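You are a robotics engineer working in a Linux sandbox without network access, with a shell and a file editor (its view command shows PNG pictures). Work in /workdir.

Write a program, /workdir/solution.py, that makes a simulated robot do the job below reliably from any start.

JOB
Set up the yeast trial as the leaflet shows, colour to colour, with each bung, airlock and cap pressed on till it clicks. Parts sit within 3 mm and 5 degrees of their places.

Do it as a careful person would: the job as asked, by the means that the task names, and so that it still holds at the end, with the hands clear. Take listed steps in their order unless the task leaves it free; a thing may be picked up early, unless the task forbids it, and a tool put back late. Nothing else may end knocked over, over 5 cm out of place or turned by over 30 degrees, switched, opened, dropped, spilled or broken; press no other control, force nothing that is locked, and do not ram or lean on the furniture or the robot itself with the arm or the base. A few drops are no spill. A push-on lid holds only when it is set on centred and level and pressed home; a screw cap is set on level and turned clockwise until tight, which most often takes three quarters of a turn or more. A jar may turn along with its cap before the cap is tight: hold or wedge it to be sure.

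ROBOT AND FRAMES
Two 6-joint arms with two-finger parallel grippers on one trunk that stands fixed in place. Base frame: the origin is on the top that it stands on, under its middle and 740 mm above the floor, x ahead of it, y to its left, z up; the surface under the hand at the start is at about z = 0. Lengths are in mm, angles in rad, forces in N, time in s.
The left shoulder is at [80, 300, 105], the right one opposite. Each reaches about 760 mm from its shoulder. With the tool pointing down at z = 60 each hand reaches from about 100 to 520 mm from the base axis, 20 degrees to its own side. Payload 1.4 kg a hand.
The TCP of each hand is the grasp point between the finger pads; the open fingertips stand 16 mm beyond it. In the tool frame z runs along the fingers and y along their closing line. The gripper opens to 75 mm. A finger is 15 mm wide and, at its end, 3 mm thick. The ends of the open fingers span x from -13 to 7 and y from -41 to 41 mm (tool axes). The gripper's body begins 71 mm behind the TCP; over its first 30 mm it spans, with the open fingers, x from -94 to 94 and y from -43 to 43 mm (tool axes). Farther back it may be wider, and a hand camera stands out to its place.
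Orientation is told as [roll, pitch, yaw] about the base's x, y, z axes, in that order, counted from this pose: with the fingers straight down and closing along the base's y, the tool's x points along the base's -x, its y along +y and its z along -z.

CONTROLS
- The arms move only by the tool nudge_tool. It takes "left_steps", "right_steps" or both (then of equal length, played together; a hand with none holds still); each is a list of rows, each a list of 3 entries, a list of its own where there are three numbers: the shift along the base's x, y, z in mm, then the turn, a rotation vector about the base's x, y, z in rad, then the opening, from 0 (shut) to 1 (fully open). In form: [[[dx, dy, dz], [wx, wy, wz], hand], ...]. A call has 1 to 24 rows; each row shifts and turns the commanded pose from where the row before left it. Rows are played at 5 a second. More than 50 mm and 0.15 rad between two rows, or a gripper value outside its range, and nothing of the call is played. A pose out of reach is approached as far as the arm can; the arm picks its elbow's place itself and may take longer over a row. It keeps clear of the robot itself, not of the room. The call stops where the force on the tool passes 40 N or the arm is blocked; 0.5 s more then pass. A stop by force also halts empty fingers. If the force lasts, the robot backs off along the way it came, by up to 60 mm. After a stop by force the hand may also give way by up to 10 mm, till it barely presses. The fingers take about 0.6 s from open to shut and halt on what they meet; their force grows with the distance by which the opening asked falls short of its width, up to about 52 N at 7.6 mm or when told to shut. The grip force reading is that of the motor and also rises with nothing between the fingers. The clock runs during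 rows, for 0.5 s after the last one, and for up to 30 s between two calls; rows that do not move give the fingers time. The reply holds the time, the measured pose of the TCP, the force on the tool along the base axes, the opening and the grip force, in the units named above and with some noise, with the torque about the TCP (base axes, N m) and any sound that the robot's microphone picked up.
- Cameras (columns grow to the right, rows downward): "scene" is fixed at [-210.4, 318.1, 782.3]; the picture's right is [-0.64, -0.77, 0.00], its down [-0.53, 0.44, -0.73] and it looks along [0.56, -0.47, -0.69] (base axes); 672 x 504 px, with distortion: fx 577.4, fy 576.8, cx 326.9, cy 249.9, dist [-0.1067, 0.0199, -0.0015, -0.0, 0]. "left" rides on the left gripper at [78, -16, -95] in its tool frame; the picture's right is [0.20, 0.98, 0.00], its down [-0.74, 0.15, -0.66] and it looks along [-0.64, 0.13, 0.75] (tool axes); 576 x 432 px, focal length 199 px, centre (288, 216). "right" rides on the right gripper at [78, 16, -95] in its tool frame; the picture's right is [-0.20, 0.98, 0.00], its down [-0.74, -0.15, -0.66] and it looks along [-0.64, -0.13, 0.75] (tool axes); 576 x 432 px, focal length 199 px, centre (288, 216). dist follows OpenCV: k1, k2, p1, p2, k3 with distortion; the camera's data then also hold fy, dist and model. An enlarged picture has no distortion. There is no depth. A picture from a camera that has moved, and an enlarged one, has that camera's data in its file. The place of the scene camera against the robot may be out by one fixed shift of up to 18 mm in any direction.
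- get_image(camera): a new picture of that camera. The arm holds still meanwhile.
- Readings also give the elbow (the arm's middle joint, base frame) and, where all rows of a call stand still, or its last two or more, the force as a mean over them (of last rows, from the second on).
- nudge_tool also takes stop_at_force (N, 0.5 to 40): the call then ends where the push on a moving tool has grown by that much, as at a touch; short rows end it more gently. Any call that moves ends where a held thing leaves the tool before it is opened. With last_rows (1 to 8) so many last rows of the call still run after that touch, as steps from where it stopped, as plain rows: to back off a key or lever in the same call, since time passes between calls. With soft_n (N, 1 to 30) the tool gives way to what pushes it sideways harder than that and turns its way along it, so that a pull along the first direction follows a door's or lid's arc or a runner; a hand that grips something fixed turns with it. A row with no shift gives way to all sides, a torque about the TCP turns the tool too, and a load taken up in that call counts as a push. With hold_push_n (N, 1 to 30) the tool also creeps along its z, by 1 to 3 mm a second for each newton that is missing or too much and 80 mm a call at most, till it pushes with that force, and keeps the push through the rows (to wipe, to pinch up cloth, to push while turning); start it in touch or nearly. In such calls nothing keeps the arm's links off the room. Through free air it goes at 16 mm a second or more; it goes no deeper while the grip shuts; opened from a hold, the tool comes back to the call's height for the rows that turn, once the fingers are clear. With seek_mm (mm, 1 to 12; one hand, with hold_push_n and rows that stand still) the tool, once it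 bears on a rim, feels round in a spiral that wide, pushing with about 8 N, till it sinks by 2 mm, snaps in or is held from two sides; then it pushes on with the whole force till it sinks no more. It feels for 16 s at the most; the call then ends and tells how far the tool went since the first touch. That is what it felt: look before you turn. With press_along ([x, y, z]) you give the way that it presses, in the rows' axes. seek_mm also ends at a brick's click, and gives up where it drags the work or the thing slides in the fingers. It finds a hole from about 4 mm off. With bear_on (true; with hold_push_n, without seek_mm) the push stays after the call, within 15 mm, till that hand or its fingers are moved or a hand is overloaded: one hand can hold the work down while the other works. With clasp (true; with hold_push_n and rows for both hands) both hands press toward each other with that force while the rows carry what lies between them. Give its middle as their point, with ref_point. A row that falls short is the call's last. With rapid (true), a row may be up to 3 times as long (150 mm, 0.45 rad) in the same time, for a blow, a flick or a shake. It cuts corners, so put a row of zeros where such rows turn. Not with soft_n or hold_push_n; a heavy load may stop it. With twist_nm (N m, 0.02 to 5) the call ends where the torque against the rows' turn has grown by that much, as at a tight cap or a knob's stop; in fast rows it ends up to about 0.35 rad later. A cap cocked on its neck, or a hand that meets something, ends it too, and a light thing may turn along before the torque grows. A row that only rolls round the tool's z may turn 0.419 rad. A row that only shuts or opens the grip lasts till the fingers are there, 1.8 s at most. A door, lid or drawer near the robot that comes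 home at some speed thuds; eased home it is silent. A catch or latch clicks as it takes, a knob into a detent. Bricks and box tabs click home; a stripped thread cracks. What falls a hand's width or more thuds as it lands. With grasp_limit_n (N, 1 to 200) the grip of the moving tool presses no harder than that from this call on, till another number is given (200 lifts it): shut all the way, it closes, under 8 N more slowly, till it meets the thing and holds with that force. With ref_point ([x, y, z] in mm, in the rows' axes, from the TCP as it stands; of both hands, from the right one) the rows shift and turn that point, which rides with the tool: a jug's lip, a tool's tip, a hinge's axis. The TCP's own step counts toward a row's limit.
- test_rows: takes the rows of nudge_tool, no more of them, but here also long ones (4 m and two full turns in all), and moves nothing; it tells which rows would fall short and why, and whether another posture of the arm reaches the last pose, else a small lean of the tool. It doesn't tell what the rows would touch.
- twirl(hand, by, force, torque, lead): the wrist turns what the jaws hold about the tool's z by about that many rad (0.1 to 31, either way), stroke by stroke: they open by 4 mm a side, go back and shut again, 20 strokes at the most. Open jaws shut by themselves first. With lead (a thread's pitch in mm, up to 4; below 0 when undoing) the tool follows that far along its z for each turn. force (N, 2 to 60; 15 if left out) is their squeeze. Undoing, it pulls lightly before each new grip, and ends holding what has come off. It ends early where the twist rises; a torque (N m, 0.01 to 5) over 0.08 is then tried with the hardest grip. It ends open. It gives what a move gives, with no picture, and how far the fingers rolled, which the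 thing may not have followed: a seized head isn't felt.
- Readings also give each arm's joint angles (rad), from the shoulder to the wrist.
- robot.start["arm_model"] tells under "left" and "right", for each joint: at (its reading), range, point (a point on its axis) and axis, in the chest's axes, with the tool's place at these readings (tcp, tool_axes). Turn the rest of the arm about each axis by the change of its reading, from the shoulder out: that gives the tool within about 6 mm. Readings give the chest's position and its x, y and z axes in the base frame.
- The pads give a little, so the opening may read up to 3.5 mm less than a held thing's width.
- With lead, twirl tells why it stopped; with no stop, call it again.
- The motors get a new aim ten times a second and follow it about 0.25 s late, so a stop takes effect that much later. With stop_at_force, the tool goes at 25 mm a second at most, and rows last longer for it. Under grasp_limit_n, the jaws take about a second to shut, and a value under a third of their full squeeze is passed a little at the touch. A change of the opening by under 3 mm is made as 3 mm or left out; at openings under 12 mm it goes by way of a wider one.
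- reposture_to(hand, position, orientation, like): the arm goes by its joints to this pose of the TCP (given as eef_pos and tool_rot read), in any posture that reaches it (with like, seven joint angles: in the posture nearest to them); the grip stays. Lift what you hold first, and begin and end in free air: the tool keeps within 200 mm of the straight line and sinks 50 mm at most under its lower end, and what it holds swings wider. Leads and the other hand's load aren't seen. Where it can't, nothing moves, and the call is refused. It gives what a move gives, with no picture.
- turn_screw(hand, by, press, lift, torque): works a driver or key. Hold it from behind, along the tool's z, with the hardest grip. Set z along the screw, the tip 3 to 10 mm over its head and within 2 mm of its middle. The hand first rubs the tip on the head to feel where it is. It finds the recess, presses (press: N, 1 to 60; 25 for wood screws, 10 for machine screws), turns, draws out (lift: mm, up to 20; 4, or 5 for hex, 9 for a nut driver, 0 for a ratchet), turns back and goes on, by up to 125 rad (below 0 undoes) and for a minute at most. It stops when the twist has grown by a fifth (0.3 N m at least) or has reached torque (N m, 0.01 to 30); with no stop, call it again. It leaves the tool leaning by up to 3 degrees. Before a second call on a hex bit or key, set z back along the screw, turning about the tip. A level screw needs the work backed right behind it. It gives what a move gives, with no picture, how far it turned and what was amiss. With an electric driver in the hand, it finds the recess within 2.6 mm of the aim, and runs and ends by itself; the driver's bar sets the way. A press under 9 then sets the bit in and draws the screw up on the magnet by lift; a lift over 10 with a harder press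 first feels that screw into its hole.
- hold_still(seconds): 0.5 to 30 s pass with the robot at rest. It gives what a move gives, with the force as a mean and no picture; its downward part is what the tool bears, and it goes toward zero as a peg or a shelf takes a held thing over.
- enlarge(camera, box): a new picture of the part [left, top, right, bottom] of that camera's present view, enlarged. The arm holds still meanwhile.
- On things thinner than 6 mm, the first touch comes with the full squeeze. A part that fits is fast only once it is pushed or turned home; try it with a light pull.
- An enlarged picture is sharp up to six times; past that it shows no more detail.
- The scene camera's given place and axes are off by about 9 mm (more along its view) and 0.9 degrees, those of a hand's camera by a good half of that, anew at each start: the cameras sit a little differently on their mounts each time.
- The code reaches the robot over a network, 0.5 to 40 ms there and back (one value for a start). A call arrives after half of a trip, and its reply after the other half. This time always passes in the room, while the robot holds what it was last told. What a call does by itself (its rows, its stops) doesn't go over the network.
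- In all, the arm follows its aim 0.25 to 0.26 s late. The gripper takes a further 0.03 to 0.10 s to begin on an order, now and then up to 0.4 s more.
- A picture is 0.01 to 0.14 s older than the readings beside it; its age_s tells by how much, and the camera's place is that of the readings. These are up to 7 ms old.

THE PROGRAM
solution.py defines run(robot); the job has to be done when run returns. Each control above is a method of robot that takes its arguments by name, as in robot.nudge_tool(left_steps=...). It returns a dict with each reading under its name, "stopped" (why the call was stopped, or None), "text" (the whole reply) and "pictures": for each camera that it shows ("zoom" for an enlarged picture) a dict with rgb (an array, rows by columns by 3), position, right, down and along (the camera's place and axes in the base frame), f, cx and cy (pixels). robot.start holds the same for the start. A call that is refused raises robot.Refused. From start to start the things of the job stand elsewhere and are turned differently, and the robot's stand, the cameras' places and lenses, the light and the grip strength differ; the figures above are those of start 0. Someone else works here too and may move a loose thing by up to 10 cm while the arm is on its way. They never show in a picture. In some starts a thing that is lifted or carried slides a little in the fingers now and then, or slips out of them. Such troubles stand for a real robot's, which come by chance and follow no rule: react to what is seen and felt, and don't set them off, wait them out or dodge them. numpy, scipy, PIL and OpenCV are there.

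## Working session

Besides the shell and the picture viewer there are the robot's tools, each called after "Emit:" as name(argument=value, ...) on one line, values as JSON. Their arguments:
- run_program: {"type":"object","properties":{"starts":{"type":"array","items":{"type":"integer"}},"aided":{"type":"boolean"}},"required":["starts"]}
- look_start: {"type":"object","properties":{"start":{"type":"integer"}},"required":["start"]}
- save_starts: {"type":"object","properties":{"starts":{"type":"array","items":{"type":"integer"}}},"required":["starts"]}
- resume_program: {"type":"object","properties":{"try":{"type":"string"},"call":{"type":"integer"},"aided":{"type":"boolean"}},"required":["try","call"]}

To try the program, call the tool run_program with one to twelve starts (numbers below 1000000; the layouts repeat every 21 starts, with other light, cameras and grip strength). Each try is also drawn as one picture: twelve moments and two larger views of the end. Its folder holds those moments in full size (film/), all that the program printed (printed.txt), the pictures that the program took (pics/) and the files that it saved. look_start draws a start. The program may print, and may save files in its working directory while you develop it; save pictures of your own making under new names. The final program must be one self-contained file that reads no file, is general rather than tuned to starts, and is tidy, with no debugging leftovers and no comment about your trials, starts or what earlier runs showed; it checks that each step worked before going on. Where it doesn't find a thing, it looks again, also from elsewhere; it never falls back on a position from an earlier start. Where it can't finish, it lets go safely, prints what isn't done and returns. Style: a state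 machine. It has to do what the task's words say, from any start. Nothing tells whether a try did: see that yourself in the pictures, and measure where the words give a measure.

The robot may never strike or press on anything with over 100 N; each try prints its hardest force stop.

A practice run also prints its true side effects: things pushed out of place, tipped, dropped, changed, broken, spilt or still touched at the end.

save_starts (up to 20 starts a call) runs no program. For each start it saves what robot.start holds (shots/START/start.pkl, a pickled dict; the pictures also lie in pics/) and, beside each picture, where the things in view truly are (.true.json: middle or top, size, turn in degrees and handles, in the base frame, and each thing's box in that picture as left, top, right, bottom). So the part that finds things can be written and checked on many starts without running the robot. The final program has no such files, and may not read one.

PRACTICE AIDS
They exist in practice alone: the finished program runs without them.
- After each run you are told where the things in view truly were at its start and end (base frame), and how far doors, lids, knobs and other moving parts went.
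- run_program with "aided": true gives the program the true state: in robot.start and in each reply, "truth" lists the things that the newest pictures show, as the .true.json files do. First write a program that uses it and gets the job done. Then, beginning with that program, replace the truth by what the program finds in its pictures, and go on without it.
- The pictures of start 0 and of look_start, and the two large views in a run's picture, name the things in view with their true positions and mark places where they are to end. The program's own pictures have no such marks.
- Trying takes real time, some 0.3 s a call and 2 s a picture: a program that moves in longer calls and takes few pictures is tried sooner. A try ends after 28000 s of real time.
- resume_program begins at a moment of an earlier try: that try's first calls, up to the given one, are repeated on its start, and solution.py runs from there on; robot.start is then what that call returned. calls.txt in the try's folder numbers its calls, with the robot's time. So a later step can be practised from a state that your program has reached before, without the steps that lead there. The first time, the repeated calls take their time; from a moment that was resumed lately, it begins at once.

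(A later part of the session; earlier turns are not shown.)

```bash
cd /workdir && ls m && grep -n "def \|^class " solution.py | sed -n 1,260p
```

```text
a_head.py
b_arm.py
c_things.py
d_view.py
da_wire.py
e_calib.py
f_find.py
g_plan.py
h_robot.py
i_survey.py
j_grasp.py
k_job.py
27:class Trouble(Exception):
31:class Barred(Trouble):
37:def shift(*xyz):
43:def turn(axis, angle):
53:def motion(step):
60:def moved(pose, step):
68:def difference(start, end):
75:def apply(pose, points):
79:def inverse(pose):
83:def length(vectors):
87:def unit(vectors):
91:def upended(axis):
96:def lean(pose):
101:def respun(pose, like):
109:def solid(pose, half, radius=0.0, padding=0.0):
114:def gaps(centres, radii, solids):
131:def rod(start, end, radius, padding):
165:def chain(angles):
174:def unchain(tool):
193:def joint_torques(frames, point, force):
200:def load_torques(angles, push, gravity=9.81):
210:def yielding(angles, push):
215:def leeway(angles):
222:def row_of_balls(start, end, radius, count):
226:def finger_balls():
254:class Arm:
257:    def __init__(self, name, start):
272:    def update(self, reply):
282:    def motor_angles(self, reading):
285:    def motor_pose(self, angles):
288:    def stand(self, flaws):
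291:    def sag(self, angles, flaws):
297:    def frames(self, angles, flaws=None):
302:    def tool(self, angles=None):
305:    def camera(self, angles, flaws=None):
309:    def solve(self, tool):
314:    def lag(self):
319:    def command(self, reading):
323:    def rows(self, steps):
327:    def hand_balls(self, opening):
332:    def balls(self, angles, opening):
339:    def own_gap(self, angles, centres, radii):
350:def camera_pose(picture):
363:def rings(*profile):
370:def block(long, wide, high):
375:class Shape:
398:    def height(self):
402:def drums(*stack):
445:class Thing:
451:    def __str__(self):
455:    def shape(self):
459:    def middle(self):
462:    def at(self, pose):
465:    def flipped(self):
469:    def righted(self, most):
474:    def solids(self, padding=0.0):
479:    def balls(self):
485:    def gap_to(self, solids):
504:def sample(image, pixels):
511:class View:
514:    def __init__(self, arm, picture, other=None):
525:    def place(self):
531:    def project(self, points):
536:    def rays(self, pixels):
540:    def hidden(self):
555:    def shows(self, points, border=3, past_hand=True):
563:    def tinted(self, tint):
577:def table_white(views):
585:def outline(thing, pose, view):
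618:def find_edges(view, tint, pixels, normals, reach):
632:def fit(thing, views, spread, reaches=(6, 3, 1.5, 1), pose=None):
669:def rims_and_limbs(lines, eye):
687:def unblocked(points, eye, solids):
695:def wireframe(thing, pose, view, blockers=()):
714:def coloured_share(thing, pose, view, blockers=()):
726:def edge_strengths(view, points, normals, reach, colour=None):
744:def align(thing, view, spread, axes=np.eye(3), blockers=()):
754:    def refine(best, reach, count, scatter, blurs):
798:def find_features(view):
800:    def flatten(pixels):
816:def match(first, second):
838:def find_tracks(views):
859:def summed(index, values):
865:def triangulate(track, eyes, rays):
875:def camera_poses(arms, views, unknowns):
893:def calibrate(arms, views):
901:    def spread_out(blocks, index):
948:def table_grid(step):
953:def in_reach(points):
957:def find_leaflet(points):
979:def best_views(thing, views, count):
993:def find_block(kind, tint, views, taken=()):
1019:def label_points(rack, side):
1026:def find_wells(rack, views, things):
1047:def coloured_spots(views, colour):
1078:def resting_height(shape, pose):
1084:def guesses(kind, spot, usual):
1099:def stem_contrast(pose, views):
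1113:def liquid_contrast(pose, views):
1115:    def greys(low, high):
1126:def identify(kind, colour, spot, views, props, usual):
1148:def find_parts(views, colour, kinds, known, usual, lenience=0.0):
1154:    def worth(choice):
1159:    def explained(spot, thing):
1183:def apart(postures, others):
1188:class World:
1191:    def __init__(self, arms):
1199:    def other(self, arm):
1202:    def parts(self):
1205:    def missing(self):
1210:    def missing_height(self):
1213:    def support(self, part):
1218:    def seat(self, part):
1225:    def at_seat(self, part):
1230:    def gap(self, part):
1236:    def restack(self, colour):
1242:    def foreseen(self, part):
1252:    def obstacles(self, arm, leave_out=(), parked=False):
1263:    def clearance(self, arm, angles, opening, solids, load=None):
1288:    def way_out(self, arm, tool, opening, solids, load=None):
1300:    def waypoints(self, ends, count):
1310:    def route(self, arm, goal, opening):
1321:        def free(postures):
1326:        def passable(starts, stops):
1335:        def tips(tree):
1338:        def cost(path):
1361:    def viewpoints(self, arm, targets, count, distance, facing):
1393:class Rig:
1396:    def __init__(self, robot):
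1402:    def call(self, control, **arguments):
1412:    def nudge(self, arm, steps, **options):
1422:    def ask(self, arm, aims):
1429:    def play(self, arm, readings, ask=True, **options):
1446:    def sweep(self, arm, postures, pace=1.0):
1460:    def travel(self, arm, goal):
1469:    def follow(self, arm, postures, lag=None, **options):
1483:    def glide(self, arm, tool, step=10.0, **options):
1491:    def creep(self, arm, step):
1495:    def stroke(self, arm, goal, way=UP, gain=1.0):
1511:    def bear(self, arm, tool, push, lag):
1520:    def settle(self, arm, tool, way=UP, within=1.5):
1530:    def set_fingers(self, arm, opening, **options):
1534:    def parked(self, arm):
1537:    def park(self, arm):
1541:    def look(self, arm):
1545:    def tour(self, arm, targets, count, distance, facing=UP):
1555:    def zoom(self, arm, points):
1571:class Survey:
1574:    def __init__(self, rig):
1578:    def run(self):
1595:    def read_labels(self):
1607:    def tour(self, targets, count, distance):
1615:    def calibrate(self):
1625:    def find(self, points):
1637:    def level(self, things):
1670:class Grasps:
1678:    def shut(self, costs):
1682:def grasps(arm, part, grips, width, gap=WIDE_GAP, tilt_step=10, skews=(0,), cost=0.0):
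1690:    def room(poses, wider):
1698:def firm_grasps(arm, part):
1702:def stretched_grasps(arm, part):
1710:class Stance:
1721:class Stances:
1724:    def __init__(self, world, arm, part, pose, role, choices):
1748:    def elsewhere(self, pose, role):
1753:    def best(self, index):
1766:    def cheapest(self):
1774:    def way(self, tool, grasp):
1797:class Move:
1806:def cheapest(choices):
1810:def pair_up(take, leave):
1822:def roomy_spots(world, part):
1842:def resting_places(world, part):
1858:def in_the_way(world, part):
1865:def firm_stances(world, part, pose, role):
1870:def plan_seating(world, part):
1883:def ways_to_take(world, part):
1893:def plan_detour(world, part):
1908:def plan_vacating(world, part):
1913:def plan_clearing(world, part):
1924:def plan_ahead(world, part):
1948:class Sighting(Enum):
1954:class State(Enum):
1981:class Job:
1984:    def __init__(self, robot):
1995:    def run(self):
2010:    def support(self):
2014:    def width(self):
2017:    def snapped(self):
2020:    def measure(self, part, spread, axes=np.eye(3), may_flip=False):
2043:    def holding(self):
2046:    def check_grasp(self, may_flip=False):
2058:    def sight(self):
2064:    def aim(self):
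2070:    def stance(self, pose, role):
2083:    def misalignment(self):
2088:    def over_target(self, height):
2091:    def sink_to(self, height):
2093:        def excess():
2099:    def cocked(self):
2106:    def withdraw(self, least=-4):
2115:    def lose(self, part):
2119:    def plan(self):
2139:    def survey(self):
2143:    def choose(self):
2162:    def approach(self):
2182:    def grip(self):
2197:    def lift(self):
2203:    def loosen(self):
2222:    def carry(self):
2232:    def line_up(self):
2253:    def insert(self):
2263:    def engage(self):
2273:    def twist(self):
2287:    def press(self):
2299:    def set_down(self):
2305:    def release(self):
2316:    def check(self):
2328:    def recover(self):
2350:    def let_go(self):
2368:    def doubt(self):
2376:    def search(self):
2401:    def finish(self):
2413:def run(robot):
```

```bash
cd /workdir && sed -n 1390,1570p solution.py
```

```text
STROKE, STROKE_PACE = 16.0, 2.0  # the length of a fine move, and of each of its rows


class Rig:
    """The robot's controls in terms of the calibrated arms."""

    def __init__(self, robot):
        self.robot = robot
        self.arms = [Arm(name, robot.start) for name in ('left', 'right')]
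        self.world = World(self.arms)
        self.snaps = 0

    def call(self, control, **arguments):
        """Uses one of the robot's controls, and listens for parts that snap home."""
        try:
            reply = getattr(self.robot, control)(**arguments)
        except self.robot.Refused as refusal:
            raise Trouble(f'a call was refused: {refusal}') from refusal
        self.snaps += any('snap' in line or 'click' in line
                          for line in reply['text'].splitlines() if line.startswith('heard'))
        return reply

    def nudge(self, arm, steps, **options):
        """Plays one call's rows. Tells whether all of them were played."""
        reply = self.call('nudge_tool', **arm.rows(steps), **options)
        for each in self.arms:
            each.update(reply)
        if reply['stopped'] or re.search('measured one|out of reach', reply['text']):
            arm.aim, arm.heading = arm.reading, np.zeros(6)
            return False
        return True

    def ask(self, arm, aims):
        """Makes sure that the robot will take the arm through these poses."""
        verdict = self.call('test_rows', **arm.rows(difference(aims[:-1], aims[1:])))['text']
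        if short := re.search(r'fall short: rows? ([\d, ]*\d)', verdict):
            arm.barred += [arm.motor_angles(aims[int(row)]) for row in short[1].split(',')]
            raise Barred(f'the {arm.name} arm would fall short')

    def play(self, arm, readings, ask=True, **options):
        """Commands these poses in turn. Tells whether all of them were played."""
        aims = [arm.aim]
        for reading in readings:
            start, step = aims[-1], difference(aims[-1], reading)
            count = int(max(length(step[:3]) / 49, length(step[3:]) / 0.148)) + 1
            aims += [moved(start, step * (k + 1) / count) for k in range(count)]
        for first in range(0, len(aims) - 1, 24):
            some = np.array(aims[first:first + 25])
            if ask:
                self.ask(arm, some)
            for aim in some[1:]:
                arm.command(aim)
            if not self.nudge(arm, difference(some[:-1], some[1:]), **options):
                return False
        return True

    def sweep(self, arm, postures, pace=1.0):
        """Goes through the postures, easing into and out of each."""
        path = [arm.angles]
        for goal in postures:
            start = path[-1]
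            trail = arm.motor_pose(np.linspace(start, goal, 9))
            steps = difference(trail[:-1], trail[1:])
            size = 8 * max(length(steps[:, :3]).max() / 48, length(steps[:, 3:]).max() / 0.145)
            share = np.linspace(0, 1, int(1.3 * size / pace) + 3)[1:, None]
            share -= 0.3 * np.sin(2 * np.pi * share) / (2 * np.pi)
            path += [*(start + (goal - start) * share), goal]
        if not self.play(arm, arm.motor_pose(np.array(path[1:]))):
            raise Trouble(f'the {arm.name} arm was stopped on its way')

    def travel(self, arm, goal):
        for _ in range(4):
            postures = self.world.route(arm, goal, max(arm.opening, arm.width))
            if postures is None:
                break
            with suppress(Barred):
                return self.sweep(arm, postures, 0.7 if arm.held else 1.0)
        raise Trouble(f'the {arm.name} arm finds no free way')

    def follow(self, arm, postures, lag=None, **options):
        """Goes through nearby postures. Tells whether nothing stopped the arm.

        The commands run ahead by lag, or else by as much as the joints are likely to trail.
        """
        if not leeway(postures).min() > -3 * DEG:
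            raise Trouble(f'the {arm.name} arm cannot reach there')
        if lag is None:
            turning = np.abs(postures[-1] - arm.angles) > DRAG / 2
            heading = np.sign(np.diff([arm.angles, *postures], axis=0))
            lag = arm.lag() + turning * DRAG * (heading - arm.heading)
        aims = postures + lag - yielding(postures, arm.push)
        return self.play(arm, arm.motor_pose(np.clip(aims, LOWER, UPPER)), **options)

    def glide(self, arm, tool, step=10.0, **options):
        """Moves the tool straight to a true pose, by this many millimetres a row."""
        start = arm.tool()
        change = difference(start, tool)
        count = int(max(length(change[:3]) / step, length(change[3:]) / (0.008 * step))) + 1
        poses = np.array([moved(start, change * (k + 1) / count) for k in range(count)])
        return self.follow(arm, arm.solve(poses), **options)

    def creep(self, arm, step):
        """Goes on from the end of a stroke, at its pace."""
        return self.glide(arm, shift(step) @ arm.tool(), STROKE_PACE, lag=arm.lag())

    def stroke(self, arm, goal, way=UP, gain=1.0):
        """Backs off along a way, and brings the tool or its load to a true pose at a steady pace.

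        Friction ends all such strokes alike, so each makes good what the one before it missed.
        """
        grasp = arm.grasp if arm.held else np.eye(4)
        start = arm.tool() @ inverse(grasp)
        step = difference(start, goal)
        step[3:] *= length(step[3:]) > 1.2 * DEG
        back = np.r_[STROKE / 2, STROKE:-1:-STROKE_PACE]
        postures = arm.solve(np.array([shift(each * way) for each in back])
                             @ moved(start, gain * step) @ grasp)
        postures[:, 0] -= 4 * BACKLASH[0] * back / STROKE
        if not self.follow(arm, postures, arm.lag()):
            raise Trouble(f'the {arm.name} hand met something')

    def bear(self, arm, tool, push, lag):
        """Pushes down with this force from a true pose, or from where the tool is if that is lower.

        No other call comes between two pushes, since only the reply to a move tells of sounds.
        """
        arm.push = push
        tool = shift(min(0, arm.tool()[2, 3] - tool[2, 3]) * UP) @ tool
        return self.follow(arm, arm.solve(tool[None]), lag, ask=False)

    def settle(self, arm, tool, way=UP, within=1.5):
        """Brings the empty hand to a true pose, unless something holds the arm up."""
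        free = self.glide(arm, tool, 5)
        if not free or (arm.force[2] > 4.5 and difference(arm.tool(), tool)[2] < -5.5):
            arm.barred.append(arm.solve(tool))
            raise Trouble(f'the {arm.name} arm met something')
        for gain in (1, 1, 0.5):
            if length(difference(arm.tool(), tool)[:3]) > within + 2 * (arm.angles[2] < STRAIGHT):
                self.stroke(arm, tool, way, gain)

    def set_fingers(self, arm, opening, **options):
        arm.opening = min(opening, OPEN)
        self.nudge(arm, np.zeros((1, 6)), **options)

    def parked(self, arm):
        return np.abs(arm.angles - arm.rest).max() < 0.1

    def park(self, arm):
        if not self.parked(arm):
            self.travel(arm, arm.rest)

    def look(self, arm):
        picture = self.call('get_image', camera=arm.name)['pictures'][arm.name]
        return View(arm, picture, self.world.other(arm))

    def tour(self, arm, targets, count, distance, facing=UP):
        """Views of the targets from as many of this number of postures as the arm gets to."""
        views = []
        self.park(self.world.other(arm))
        for posture in self.world.viewpoints(arm, targets, count, distance, facing):
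            with suppress(Trouble):
                self.travel(arm, posture)
                views.append(self.look(arm))
        return views

    def zoom(self, arm, points):
        """An enlarged view of the points, or None where they lie outside the picture."""
        lens = View(arm, WIDE)
        pixels = lens.project(points[lens.shows(points, past_hand=False)])[0]
        if len(pixels) < len(points) / 2:
            return None
        low, high = pixels.min(0), pixels.max(0)
        half = lens.size / 2 * np.clip(((high - low + 24) / lens.size).max() * 1.1, 1 / 6, 0.9)
        middle = np.clip((low + high) / 2, half, lens.size - half)
        box = np.r_[middle - half, middle + half].round().astype(int).tolist()
        picture = self.call('enlarge', camera=arm.name, box=box)['pictures']['zoom']
        return View(arm, picture, self.world.other(arm))


# ---------------------------------------------------------------- the survey
```

```bash
cd /workdir && sed -n 1660,1945p solution.py
```

```text
SPIN = 6 * DEG
SPINS = turn(2, np.arange(60) * SPIN)
HOVER = 8.0                        # how far over its seat a part is first lined up
WIDE_GAP, NARROW_GAP = 22.0, 14.0  # how much wider than a part the fingers take and leave it
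BITE = 3.6                         # how far the pads must overlap a part
DETOUR_COST = 6.0                  # of putting a part down on the way, to take it anew
DEAD_END_COST = 99.0               # of putting it where it cannot be seated from in one move


@dataclass
class Grasps:
    """Tool poses in a part's frame: before the fingers shut, and once they have turned it."""
    before: np.ndarray
    after: np.ndarray
    costs: np.ndarray
    width: float
    gap: float = WIDE_GAP

    def shut(self, costs):
        return replace(self, before=self.after, costs=costs)


def grasps(arm, part, grips, width, gap=WIDE_GAP, tilt_step=10, skews=(0,), cost=0.0):
    """The ways in which the hand fits round a part at these grips; the first grips cost least."""
    choices = list(itertools.product(enumerate(grips), range(-180, 180, tilt_step), skews))
    before, after = (np.array([shift(0, 0, height) @ turn(0, share * skew * DEG)
                               @ turn(1, np.pi - tilt * DEG) @ shift(-x, 0, -z)
                               for (_, (height, x, z)), tilt, skew in choices]) for share in (1, 0))
    costs = np.array([cost + 0.6 * rank + abs(skew) / 12 for (rank, _), _, skew in choices])

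    def room(poses, wider):
        hand = arm.hand_balls(width + wider)
        return gaps(apply(poses, hand[:, :3]), hand[:, 3], part.at(np.eye(4)).solids())

    fits = (room(before, gap) > 2) & (room(after, 2) > 0) & (room(after, -12) < -BITE)
    return Grasps(before[fits], after[fits], costs[fits], width, gap)


def firm_grasps(arm, part):
    return grasps(arm, part, part.shape.grips, part.shape.width)


def stretched_grasps(arm, part):
    """Sets of grasps that reach farther, and are only good for bringing a part nearer."""
    skews = (0, -12, 12, -24, 24) if part.kind == 'airlock' else (0,)
    return [grasps(arm, part, grips, width, NARROW_GAP + 2, 2, skews, 3 + 2 * rank)
            for rank, (width, *grips) in enumerate(part.shape.far_grips)]


@dataclass
class Stance:
    """A pose of the tool at a part, and the direction in which the open hand leaves it."""
    cost: float
    arm: Arm
    tool: np.ndarray
    way: np.ndarray
    grasp: np.ndarray
    width: float
    opening: float


class Stances:
    """The ways in which an arm can 'take', 'leave' or 'seat' a part in one pose."""

    def __init__(self, world, arm, part, pose, role, choices):
        self.world, self.arm, self.role = world, arm, role
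        self.part, self.pose, self.grasps = part, pose, choices
        self.opening = choices.width + (choices.gap if role == 'take' else NARROW_GAP)
        self.solids = world.obstacles(arm, [part], parked=True)
        useful = np.isfinite(choices.costs)
        self.tools = pose @ SPINS @ choices.before[:, None]
        angles, slant = np.full(self.tools.shape[:2] + (6,), np.nan), np.abs(self.tools[..., 2, 1])
        angles[useful] = arm.solve(self.tools[useful])
        valid = (leeway(angles) > 0.04) & (slant < 0.6 + 0.1 * world.daring)
        angles = angles[valid]
        room = world.clearance(arm, angles, self.opening, self.solids) + world.daring
        push = max(3, part.shape.force * (role == 'seat'))
        self.costs, self.ways = np.full(valid.shape, np.inf), {}
        crowding = np.interp(room, (-1, 3, 6, 12, 25), (12, 3.3, 1.7, 0.8, 0.4), left=np.inf)
        self.costs[valid] = (crowding + 0.2 / leeway(angles) + 10 * slant[valid]
                             + length(yielding(angles, push) * (6, 6, 6, 6, 12, 12)))
        whims = world.random.uniform(0, min(world.setbacks[str(part)], 3), len(choices.costs))
        self.costs += (choices.costs + whims)[:, None]  # after a setback, other grasps get a turn
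        if role == 'seat':
            ahead = [np.roll(np.isfinite(self.costs), k, 1)
                     for k in range(int(part.shape.twist / SPIN) + 1)]
            self.costs += 1.7 * SPIN * (~np.logical_and.accumulate(ahead)).sum(0)

    def elsewhere(self, pose, role):
        """The stances in another pose of the part, with the grasps that are of use in this one."""
        choices = self.grasps.shut(np.where(np.isfinite(self.costs.min(1)), 0, np.inf))
        return Stances(self.world, self.arm, self.part, pose, role, choices)

    def best(self, index):
        """The cheapest stance with one grasp that can also be reached and left, or None."""
        grasp = self.grasps.after[index]
        while np.isfinite(self.costs[index].min()):
            key = (index, self.costs[index].argmin())
            if key not in self.ways:
                self.ways[key] = self.way(self.tools[key], grasp)
            if self.ways[key] is not None:
                return Stance(self.costs[key], self.arm, self.tools[key], self.ways[key], grasp,
                              self.grasps.width, self.opening)
            self.costs[key] = np.inf
        return None

    def cheapest(self):
        """The cheapest stance with any of the grasps, or None."""
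        while np.isfinite(least := self.costs.min(initial=np.inf)):
            stance = self.best(self.costs.min(1).argmin())
            if stance and stance.cost <= least:
                return stance
        return None

    def way(self, tool, grasp):
        """The direction in which the hand comes and goes, or None where it has no room."""
        world, arm, part = self.world, self.arm, self.part
        seating = self.role == 'seat'
        if self.role != 'take':
            rise = np.linspace(0, part.shape.sinks * seating + HOVER + STROKE, 5)
            postures = arm.solve(np.array([shift(each * UP) @ tool for each in rise]))
            if leeway(postures).min() < 0.03:
                return None
        if seating:
            room = world.clearance(arm, postures, self.opening, self.solids) + world.daring - 2
        else:
            room = world.way_out(arm, tool, self.grasps.width, self.solids, (part, grasp))[1]
        if room.min() < 1:
            return None
        solids = self.solids + part.at(self.pose).solids()
        way, room = world.way_out(arm, tool, self.opening, solids)
        return way if room.min() > 1 else None


# ---------------------------------------------------------------- planning moves

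@dataclass
class Move:
    """A plan to take a part with one arm and to 'seat', 'refit' or 'leave' it at a goal."""
    cost: float
    part: Thing
    take: Stance
    goal: np.ndarray
    role: str


def cheapest(choices):
    return min(filter(None, choices), key=lambda choice: choice.cost, default=None)


def pair_up(take, leave):
    """The cheapest move that has the same grasp in both poses, or None."""
    while True:
        totals = take.costs.min(1) + leave.costs.min(1)
        index = totals.argmin()
        if np.isinf(totals[index]):
            return None
        start, end = take.best(index), leave.best(index)
        if start and end and start.cost + end.cost <= totals[index]:
            return Move(totals[index], take.part, start, leave.pose, leave.role)


def roomy_spots(world, part):
    """Free spots on the table: between the arms, and then part of the way there from a far part."""
    solids = TRUNK + [each for thing in world.things.values() for each in thing.solids()
                      if all(thing is not arm.held for arm in world.arms)]
    spots = np.array(list(itertools.product(range(160, 701, 30), range(-450, 451, 30), [0.0])))
    room = gaps(spots[:, None] + 15 * UP, 0, solids)
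    foot = min((arm.foot[:3, 3] for arm in world.arms), key=lambda foot: length(foot - part.middle))
    gain = length((part.middle - foot)[:2]) - length((spots - foot)[:, :2])
    between = (spots[:, 0] < 470) & (np.abs(spots[:, 1]) < 370)
    nearer = ~between & (gain > 50)
    for allowed, ideal, count in ((between, (300, 0, 0), 8), (nearer, part.middle, 4)):
        worth = np.minimum(room, 100) - 0.15 * length(spots - ideal)
        allowed = allowed & (room > 58)
        for _ in range(count):
            if allowed.any():
                spot = spots[allowed][worth[allowed].argmax()]
                allowed &= length(spots - spot) > 110
                yield spot


def resting_places(world, part):
    """Poses on roomy spots: as the part should lie, and else as it does lie.

    A part that is upside down is turned over in two moves, so it should lie on its side.
    """
    lying = part.kind == 'airlock' or (part.kind != 'bottle' and lean(part.pose) > 135 * DEG)
    tilts = [lying * np.pi / 2]
    if abs(lean(part.pose) - tilts[0]) > 20 * DEG and not any(arm.held for arm in world.arms):
        tilts.append(lean(part.pose))
    for spot, tilt in itertools.product(roomy_spots(world, part), tilts):
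        for yaw in range(0, 360, 30) if np.sin(tilt) > 0.2 else (0,):
            attitude = turn(2, yaw * DEG) @ turn(1, tilt)
            pose = shift(spot) @ attitude @ shift(0, 0, -part.shape.height / 2)
            yield shift(0, 0, -resting_height(part.shape, pose)) @ pose


def in_the_way(world, part):
    """The loose parts that lie where a part is to go."""
    seated = part.at(world.seat(part))
    return [other for other in world.parts()
            if not other.home and other is not part and seated.gap_to(other.solids()) < 2]


def firm_stances(world, part, pose, role):
    """For each arm, the stances with a firm grasp of a part in a pose."""
    return [Stances(world, arm, part, pose, role, firm_grasps(arm, part)) for arm in world.arms]


def plan_seating(world, part):
    """The move that brings a part to its seat, or takes hold of it there if it is not yet home."""
    if in_the_way(world, part):
        return None
    seat = world.seat(part)
    role = 'take' if np.isinf(world.gap(part)) else 'seat'
    takes = firm_stances(world, part, part.pose, role)
    if role == 'take':
        return cheapest(pair_up(take, take.elsewhere(seat, 'seat')) for take in takes)
    stance = cheapest(take.cheapest() for take in takes)
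    return stance and Move(0.0, part, stance, seat, 'refit')


def ways_to_take(world, part):
    """Sets of stances at a part; with stretched grasps where the firm ones are poor."""
    takes = firm_stances(world, part, part.pose, 'take')
    firm = cheapest(take.cheapest() for take in takes)
    if not firm or firm.cost > DETOUR_COST:
        takes += [Stances(world, arm, part, part.pose, 'take', choices)
                  for arm in world.arms for choices in stretched_grasps(arm, part)]
    return [take for take in takes if take.cheapest()]


def plan_detour(world, part):
    """A move to a resting place; if it can be, to one from which the part can later be seated."""
    takes, later, moves = ways_to_take(world, part), world.foreseen(part), []
    seats = firm_stances(later, part, later.seat(part), 'seat')
    for pose in resting_places(world, part):
        first = cheapest(pair_up(take, take.elsewhere(pose, 'leave')) for take in takes)
        if first:
            second = cheapest(pair_up(seat.elsewhere(pose, 'take'), seat) for seat in seats)
            rest = second.cost if second else DEAD_END_COST
            moves.append(replace(first, cost=DETOUR_COST + first.cost / 2 + rest))
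        if sum(move.cost < DEAD_END_COST for move in moves) >= (8 if lean(pose) > DEG else 2):
            break
    return cheapest(moves)


def plan_vacating(world, part):
    """A detour for a part that lies in another one's seat."""
    return cheapest(plan_detour(world, other) for other in in_the_way(world, part))


def plan_clearing(world, part):
    """A detour for a neighbour that keeps the hand from a part."""
    others = [other for other in world.parts() if other is not part and not other.home]
    for other in sorted(others, key=lambda other: length(other.middle - part.middle))[:4]:
        cleared = copy(world)
        cleared.things = {name: thing for name, thing in world.things.items() if thing is not other}
        if plan_detour(cleared, part) and (move := plan_detour(world, other)):
            return move
    return None


def plan_ahead(world, part):
    """A move that helps a part which would be hard to seat from where it is when its turn comes."""
    later = world.foreseen(part)
    direct = plan_seating(later, part)
    if in_the_way(later, part) or (direct and direct.cost < 2 * DETOUR_COST):
        return None
    move = cheapest([direct, plan_detour(world, part)]) or plan_clearing(world, part)
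    return None if move is direct else move


# ---------------------------------------------------------------- the job

# How far a part may be from where it is expected: along, and about, the base's or the tool's axes.
AT_REST = np.array([5, 5, 2, 1.5 * DEG, 1.5 * DEG, 6 * DEG])
IN_HAND = np.array([4, 1.2, 4, 1.5 * DEG, 8 * DEG, 1.5 * DEG])
IN_STACK = np.array([3, 3, 2, 0.4 * DEG, 0.4 * DEG, 0])
JUST_SET = np.array([3, 3, 4, 4 * DEG, 4 * DEG, 0])
TUMBLED = np.array([5, 5, 4, 7 * DEG, 7 * DEG, 7 * DEG])
SEEMING_LEAN = 1.8 * DEG  # of a part that is home, and so stands upright
TRIES = 12     # for each part
SEARCHES = 9   # for each part; one that finds nothing counts as three
TROUBLES = 30  # in all
```

```bash
cd /workdir && sed -n 1945,2414p solution.py
```

```text
TROUBLES = 30  # in all


class Sighting(Enum):
    SEEN = auto()
    HIDDEN = auto()
    ABSENT = auto()


class State(Enum):
    SURVEY = auto()
    CHOOSE = auto()
    APPROACH = auto()
    GRIP = auto()
    LIFT = auto()
    LOOSEN = auto()
    CARRY = auto()
    LINE_UP = auto()
    INSERT = auto()
    ENGAGE = auto()
    TWIST = auto()
    PRESS = auto()
    SET_DOWN = auto()
    RELEASE = auto()
    CHECK = auto()
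    DOUBT = auto()
    SEARCH = auto()
    RECOVER = auto()
    LET_GO = auto()
    FINISH = auto()
    DONE = auto()


AFTER_TROUBLE = {State.SURVEY: State.FINISH, State.LET_GO: State.CHOOSE}


class Job:
    """The state machine. Each state is the method of its name, and gives the next state."""

    def __init__(self, robot):
        self.rig = Rig(robot)
        self.world = self.rig.world
        self.arm = self.rig.arms[0]
        self.part = self.move = self.target = self.lag = None
        self.snaps = 0  # how many had been heard when the part came to its seat
        self.entered = False  # whether the part is so far in that it may hang on its seat
        self.fast = False  # whether the part has stood a pull, and lifted its support
        self.tries, self.searches, self.last_seen = Counter(), Counter(), {}
        self.vetted = set()  # the parts that can stay where they are till their turn comes

    def run(self):
        state = State.SURVEY
        while state is not State.DONE:
            try:
                state = getattr(self, state.name.lower())()
            except (Trouble, ValueError) as trouble:
                print(f'{state.name}: {trouble}')
                self.tries['troubles'] += 1
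                self.tries[str(self.part)] -= isinstance(trouble, Barred)
                self.world.setbacks[str(self.part)] += 1
                state = AFTER_TROUBLE.get(state, State.RECOVER)

    # ------------------------------------------------------------ helpers

    @property
    def support(self):
        return self.world.support(self.part)

    @property
    def width(self):
        return self.move.take.width

    def snapped(self):
        return self.rig.snaps > self.snaps

    def measure(self, part, spread, axes=np.eye(3), may_flip=False):
        """Looks closely at a part, and corrects its pose if it is seen."""
        if part.home:
            part.pose = part.righted(SEEMING_LEAN)
        blockers = [each for thing in self.world.things.values()
                    if thing is not part and thing.kind != 'leaflet'
                    for each in thing.solids(2 * (thing.kind not in KINDS))]
        view = self.rig.zoom(self.arm, apply(part.pose, rings(*sum(part.shape.profile, []))))
        if not view:
            return Sighting.HIDDEN
        pose, edges = align(part, view, spread, axes, blockers)
        if may_flip and part.shape.flip:
            flip, flip_edges = align(part.flipped(), view, spread, axes, blockers)
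            *_, in_sight = wireframe(part, flip, view, blockers)
            if flip_edges > max(edges + part.shape.flip, 0.5) and in_sight > 0.8:
                pose, edges = flip, flip_edges
        colour = coloured_share(part, pose, view, blockers)
        *_, in_sight = wireframe(part, pose, view, blockers)
        if np.greater_equal((edges, colour), part.shape.shown).all():
            part.pose = pose
            return Sighting.SEEN
        return Sighting.HIDDEN if in_sight < 0.45 else Sighting.ABSENT

    def holding(self):
        return 0.55 * self.width < self.arm.width < self.width + 4

    def check_grasp(self, may_flip=False):
        """Makes sure that the part is in the hand, and sees how it lies there."""
        arm, part = self.arm, self.part
        if not self.holding():
            raise Trouble(f'the {part} is not between the fingers')
        sighting = self.measure(part, IN_HAND, arm.tool()[:3, :3], may_flip)
        if sighting is not Sighting.SEEN:
            sighting = self.measure(part, 2 * IN_HAND, arm.tool()[:3, :3])
        arm.grasp = inverse(part.pose) @ arm.tool()
        if sighting is Sighting.ABSENT and self.move.role != 'leave':
            raise Trouble(f'the {part} lies askew in the hand')

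    def sight(self):
        """Looks at a support that may have moved, and aims anew. Tells whether the seat is sure."""
        sure = self.part.kind == 'bottle' or self.measure(self.support, IN_STACK) is Sighting.SEEN
        self.aim()
        return sure

    def aim(self):
        """Aims at the seat; a bottle that has met the rim of its well tries along a spiral."""
        misses = self.tries[f'blocked {self.part}'] * (self.part.kind == 'bottle') % 8
        aside = turn(2, 2.4 * misses) @ shift(2.6 * np.sqrt(misses), 0, 0)
        self.target = respun(self.world.seat(self.part) @ aside, self.part.pose)

    def stance(self, pose, role):
        """The best way to bring the held part to a pose, or None.

        Where the fingers would meet the table first, a part is left just above it.
        """
        grasp = self.arm.grasp[None]
        choices = Grasps(grasp, grasp, np.zeros(1), self.width)
        for rise in (0, 3, 6) if role == 'leave' else (0,):
            goal = shift(rise * UP) @ pose
            if stance := Stances(self.world, self.arm, self.part, goal, role, choices).cheapest():
                return stance
        return None

    def misalignment(self):
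        """How far the held part is off its seat's axis; two degrees count as a millimetre."""
        off = inverse(self.target) @ self.part.pose
        return max(length(off[:2, 3]), lean(off) / (2 * DEG))

    def over_target(self, height):
        return self.target @ shift(0, 0, height)

    def sink_to(self, height):
        """Lowers the held part along its seat's axis. Tells how far it stays above this height."""
        def excess():
            return self.part.pose[2, 3] - self.over_target(height)[2, 3]

        free = self.rig.creep(self.arm, -max(excess(), 0) * self.target[:3, 2])
        return excess() if free else np.inf

    def cocked(self):
        """Whether a part that is held lightly has caught on its seat's rim and tipped."""
        if self.part.kind not in ('bung', 'cap'):
            return False
        self.check_grasp()
        return lean(inverse(self.target) @ self.part.pose) > 6 * DEG

    def withdraw(self, least=-4):
        """Backs the hand off as far as it has this room. Tells whether nothing stopped it."""
        arm = self.arm
        way, room = self.world.way_out(arm, arm.tool(), arm.width, self.world.obstacles(arm),
                                       arm.held and (arm.held, arm.grasp))
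        tools = [shift(step * way) @ arm.tool()
                 for step in STEPS_OFF[np.logical_and.accumulate(room > least)]]
        return not tools or self.rig.follow(arm, arm.solve(np.array(tools)))

    def lose(self, part):
        self.last_seen[str(part)] = part.middle * (1, 1, 0)
        self.world.things.pop(str(part), None)

    def plan(self):
        """The next move, keeping to the leaflet's order of the kinds of parts; or None."""
        world = self.world
        loose = [part for part in world.parts() if not part.home and self.tries[str(part)] < TRIES]
        for part in loose:
            if part not in self.vetted and (move := plan_ahead(world, part)):
                self.tries[str(part)] += move.part is not part
                return move
            self.vetted.add(part)
        planners = (plan_vacating, plan_seating, plan_detour, plan_clearing)
        for kind, daring, planner in itertools.product(KINDS, (0, 4, 8), planners):
            world.daring = daring
            due = [part for part in loose if part.kind == kind and world.support(part)
                   and (kind == 'bottle' or world.support(part).home)]
            if move := cheapest(planner(world, part) for part in due):
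                return move
        return None

    # ------------------------------------------------------------ states

    def survey(self):
        Survey(self.rig).run()
        return State.CHOOSE

    def choose(self):
        world = self.world
        if self.tries['troubles'] > TROUBLES:
            return State.FINISH
        if any(self.searches[each] < SEARCHES for each in world.missing()):
            return State.SEARCH
        world.doubt = world.daring = 0
        for part in world.parts():  # what seems to be sunk into the table lies on it
            part.pose = shift(max(0, -resting_height(part.shape, part.pose)) * UP) @ part.pose
        move = self.plan()
        if not move or self.tries[str(move.part)] >= TRIES:
            return State.DOUBT
        self.move, self.part, self.arm, self.snaps = move, move.part, move.take.arm, self.rig.snaps
        self.tries.update({str(move.part): 1, f'{move.role} {move.part}': 1})
        self.tries['line-ups'] = self.tries['recoveries'] = 0
        self.entered = self.fast = False
        self.vetted.discard(move.part)
        return State.APPROACH

    def approach(self):
        """Brings the hand near to the part, and sees from there where exactly it is."""
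        rig, arm, part, take, role = self.rig, self.arm, self.part, self.move.take, self.move.role
        rig.park(self.world.other(arm))
        arm.opening = take.opening
        rig.travel(arm, arm.solve(shift(STAND_OFF * take.way) @ take.tool))
        planned, grasp = part.pose, inverse(part.pose) @ take.tool
        lying = part.kind == 'airlock' and abs(lean(planned) - 90 * DEG) < 3 * DEG
        usual = lying or lean(planned) < 3 * DEG
        spread = JUST_SET if role == 'refit' else AT_REST if usual else TUMBLED
        for share, may_flip in ((0.9, True), (0.45, part.kind == 'airlock')):
            rig.glide(arm, shift(share * STAND_OFF * take.way) @ part.pose @ grasp)
            if self.measure(part, spread, may_flip=may_flip) is Sighting.ABSENT:
                self.lose(part)
                raise Trouble(f'the {part} is not where it was')
            if lean(inverse(planned) @ part.pose) > (90 if role == 'refit' else 10) * DEG:
                return State.CHOOSE
        take.tool = part.pose @ grasp
        return State.GRIP

    def grip(self):
        rig, arm, part, take = self.rig, self.arm, self.part, self.move.take
        rig.settle(arm, take.tool, take.way)
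        rig.set_fingers(arm, 0, grasp_limit_n=part.shape.squeeze)
        if not self.holding():
            raise Trouble(f'the fingers missed the {part}')
        arm.held, arm.grasp = part, take.grasp @ inverse(take.tool) @ arm.tool()
        part.pose = arm.tool() @ inverse(arm.grasp)
        self.entered = self.world.at_seat(part)
        if not self.entered:
            return State.LIFT
        self.aim()
        again = self.move.role == 'refit' and self.tries[f'refit {part}'] % 3
        return State.ENGAGE if again and self.misalignment() < 3 else State.LOOSEN

    def lift(self):
        if not self.withdraw():
            raise Trouble(f'the {self.part} did not come away')
        self.check_grasp(may_flip=self.part.kind == 'airlock')
        return State.CARRY

    def loosen(self):
        """Draws a part a little off its seat, and sees whether the support rises with it."""
        rig, arm, support, move = self.rig, self.arm, self.support, self.move
        start, standing = arm.tool(), support.pose
        on_rim = self.part.kind == 'cap' and move.role == 'seat' and not self.snapped()
        rig.glide(arm, shift(12 * UP) @ start, 3)
        if self.part.kind != 'bottle' and not on_rim:
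            rise = arm.tool()[2, 3] - start[2, 3]
            support.pose = shift(rise / 2 * UP) @ standing
            seen = self.measure(support, JUST_SET + (0, 0, 2, 0, 0, 0)) is Sighting.SEEN
            risen, support.pose = support.pose[2, 3] - standing[2, 3], standing
            self.fast = risen > rise / 3 if seen else move.role == 'refit'
        if self.fast:
            self.move = replace(move, role='refit', goal=self.target)
            rig.glide(arm, start, 3)
            return State.ENGAGE
        self.move, self.entered = replace(move, role=move.role.replace('refit', 'seat')), False
        return State.LIFT

    def carry(self):
        arm, part, move = self.arm, self.part, self.move
        stance = self.stance(move.goal, move.role)
        if stance is None:
            raise Trouble(f'the {part} cannot be put there the way it is held')
        self.target = stance.tool @ inverse(arm.grasp)
        rise = HOVER + STROKE + part.shape.sinks * (move.role == 'seat')
        self.rig.travel(arm, arm.solve(shift(rise * UP) @ stance.tool))
        return State.LINE_UP if move.role == 'seat' else State.SET_DOWN

    def line_up(self):
        """Brings the part's lower end just over its seat, and looks after each stroke."""
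        rig, arm, sinks = self.rig, self.arm, self.part.shape.sinks
        self.tries['line-ups'] += 1
        if self.tries['line-ups'] > 4:
            raise Trouble(f'the {self.part} does not go in')
        seen = False
        self.check_grasp()
        rig.glide(arm, self.over_target(sinks + HOVER + STROKE / 2) @ arm.grasp, 4)
        for k, gain in enumerate((1, 1, 1, 0.6, 0.6, 0.6, 0.6, 0.6, 0.6)):
            rig.stroke(arm, self.over_target(sinks + (HOVER / 2 if k else HOVER)), gain=gain)
            seen |= self.sight()
            if k > 2 and not seen:
                self.world.restack(self.part.colour)
                raise Trouble(f'the {self.support} is not to be seen')
            if k and seen and self.misalignment() < 0.7 + 0.15 * k:
                self.check_grasp()
                if self.misalignment() < 1.0 + 0.15 * k:
                    return State.INSERT
        raise Trouble(f'the {self.part} cannot be lined up')

    def insert(self):
        """Lowers the part into or onto its seat, till the seat is about to grip it."""
        shape = self.part.shape
        self.snaps, self.entered = self.rig.snaps, True
        stages = sorted({max(shape.sinks - 10, shape.catch + 3), shape.catch + 3}, reverse=True)
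        if any(self.sink_to(height) > 4.5 for height in stages) or self.cocked():
            self.tries[f'blocked {self.part}'] += 1
            return State.LOOSEN
        return State.ENGAGE

    def engage(self):
        """Grips the part harder, and lowers it as far as it goes without a push."""
        arm, shape = self.arm, self.part.shape
        if shape.force:
            self.rig.set_fingers(arm, 0, grasp_limit_n=shape.clench)
        self.lag = arm.lag()
        if np.isinf(self.sink_to(shape.catch * bool(shape.twist))) or not shape.force:
            return State.RELEASE
        return State.TWIST if shape.twist else State.PRESS

    def twist(self):
        """Twists the part to and fro while it is half way in, so that it beds into its seat."""
        arm, axis, start = self.arm, shift(self.target[:3, 3]), self.arm.tool()
        solids = self.world.obstacles(arm, [self.support])
        turns = np.arange(0, self.part.shape.twist + DEG, 5 * DEG)
        postures = arm.solve(axis @ turn(2, -turns) @ inverse(axis) @ start)
        room = self.world.clearance(arm, postures, arm.width, solids)
        postures = postures[np.logical_and.accumulate((leeway(postures) > 0.03) & (room > 3))]
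        for stretch in (postures[1:], postures[-2:-6:-1]):
            if len(stretch) and not self.rig.follow(arm, stretch):
                return State.RELEASE
        self.lag = arm.lag()
        return State.PRESS

    def press(self):
        """Pushes harder and harder till the part snaps home."""
        arm, part = self.arm, self.part
        home = shift((self.target[2, 3] - part.pose[2, 3]) * UP) @ arm.tool()
        for share in (0.25, 0.5, 0.75, 1.0):
            if self.snapped() or part.pose[2, 3] < self.target[2, 3] - 8:
                break
            free = self.rig.bear(arm, home, share * part.shape.force, self.lag)
            if not free:
                break
        return State.RELEASE

    def set_down(self):
        self.check_grasp()
        self.rig.glide(self.arm, shift(HOVER * UP) @ self.target @ self.arm.grasp, 4)
        self.rig.creep(self.arm, self.target[:3, 3] - self.part.pose[:3, 3] - UP)
        return State.RELEASE

    def release(self):
        rig, arm, part = self.rig, self.arm, self.part
        if arm.push:
            rig.bear(arm, arm.tool(), 0, self.lag)
        seating = self.move.role != 'leave'
        arm.held, part.home = None, seating and self.snapped()
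        part.pose = self.over_target((seating and not part.home) * part.shape.catch / 2)
        rig.set_fingers(arm, self.width + NARROW_GAP)
        self.withdraw()
        return State.CHECK

    def check(self):
        """Sees whether the part lies where it was put, and whether it is home."""
        part, seating = self.part, self.move.role != 'leave'
        part.home = seating and self.snapped()
        sighting = self.measure(part, IN_STACK if part.home else JUST_SET if seating else AT_REST)
        if seating and part.kind == 'bottle':
            part.home = sighting is not Sighting.ABSENT and self.world.gap(part) < 5
        elif seating and not part.home:
            self.measure(self.support, IN_STACK)
            part.home = self.fast and sighting is Sighting.SEEN and self.world.gap(part) < 0.5
        return State.CHOOSE

    def recover(self):
        """Frees the hand after trouble: it puts down what it still holds, or opens, and rises."""
        arm, part = self.arm, self.part
        self.tries['recoveries'] += 1
        if self.tries['recoveries'] > 4:
            return State.LET_GO
        if arm.held and self.entered:
            deep = arm.push or np.isfinite(self.world.gap(part)) or not self.holding()
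            return State.RELEASE if deep or self.tries['recoveries'] > 2 else State.LOOSEN
        if not (arm.held and self.holding()):
            return State.LET_GO
        self.move = replace(self.move, role='leave')
        self.withdraw()
        self.check_grasp()
        places = [pose for pose in resting_places(self.world, part)
                  if length(pose[:2, 3] - self.move.goal[:2, 3]) > 1]
        for pose in places:
            if self.stance(pose, 'leave'):
                self.move = replace(self.move, goal=pose)
                return State.CARRY
        return State.LET_GO

    def let_go(self):
        """Opens the hand and takes it away; what it holds is first lowered till it touches."""
        rig, arm, part = self.rig, self.arm, self.part
        arm.push = 0
        with suppress(Trouble):
            if arm.held and self.holding():
                rig.glide(arm, shift(-resting_height(part.shape, part.pose) * UP) @ arm.tool(), 4,
                          stop_at_force=15)
        with suppress(Trouble):
            if arm.opening == 0:
                arm.held = None
                self.lose(part)
                rig.set_fingers(arm, self.width + WIDE_GAP)
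            for least in (-4, 5, 5):
                if least < 0 or arm.tool()[2, 3] < 150:
                    self.withdraw(least)
        return State.CHOOSE

    def doubt(self):
        """With no move left, the parts that are not home may have been seen amiss."""
        for part in sorted(self.world.parts(), key=lambda part: KINDS.index(part.kind)):
            if not part.home and self.searches[part.kind, part.colour] < 2:
                self.lose(part)
                return State.SEARCH
        return State.FINISH

    def search(self):
        """Looks for a missing part, in widening circles round the place where it was last seen."""
        rig, world = self.rig, self.world
        kind, colour = min(world.missing(), key=lambda each: self.searches[each])
        name, views = f'{colour} {kind}', []
        world.doubt = world.missing_height()
        table = table_grid(40).reshape(-1, 3)
        away = length(table - self.last_seen.get(name, np.zeros(3)))
        self.searches[kind, colour] += 1
        for circle, (radius, count) in enumerate(((110, 3), (300, 5), (2000, 10))):
            targets = table[away < radius]
            for arm in world.arms:
                own = targets[targets[:, 1] * arm.side > 0]
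                if len(own) >= len(targets) / 3:
                    views += rig.tour(arm, own, count, 220)
            sought = (views, colour, [kind], world.things.values())
            found = find_parts(*sought, usual=True) + find_parts(*sought, usual=False)
            if not found and len(targets) == len(table):
                found = find_parts(*sought, usual=False, lenience=0.13)
            if found and circle >= min(self.searches[kind, colour] - 2, 2):
                _, world.things[name] = max(found, key=lambda each: each[0])
                return State.CHOOSE
        self.searches[kind, colour] += 2
        return State.CHOOSE

    def finish(self):
        """Takes the hands clear, and tells what is not done."""
        for arm in self.world.arms:
            with suppress(Trouble, ValueError):
                self.rig.park(arm)
        home = {str(part) for part in self.world.parts() if part.home}
        undone = [f'{colour} {kind}' for kind in KINDS for colour in COLOURS
                  if f'{colour} {kind}' not in home]
        print('Not in place: ' + ', '.join(undone) if undone else 'The yeast trial is set up.')
        return State.DONE


def run(robot):
    Job(robot).run()
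```

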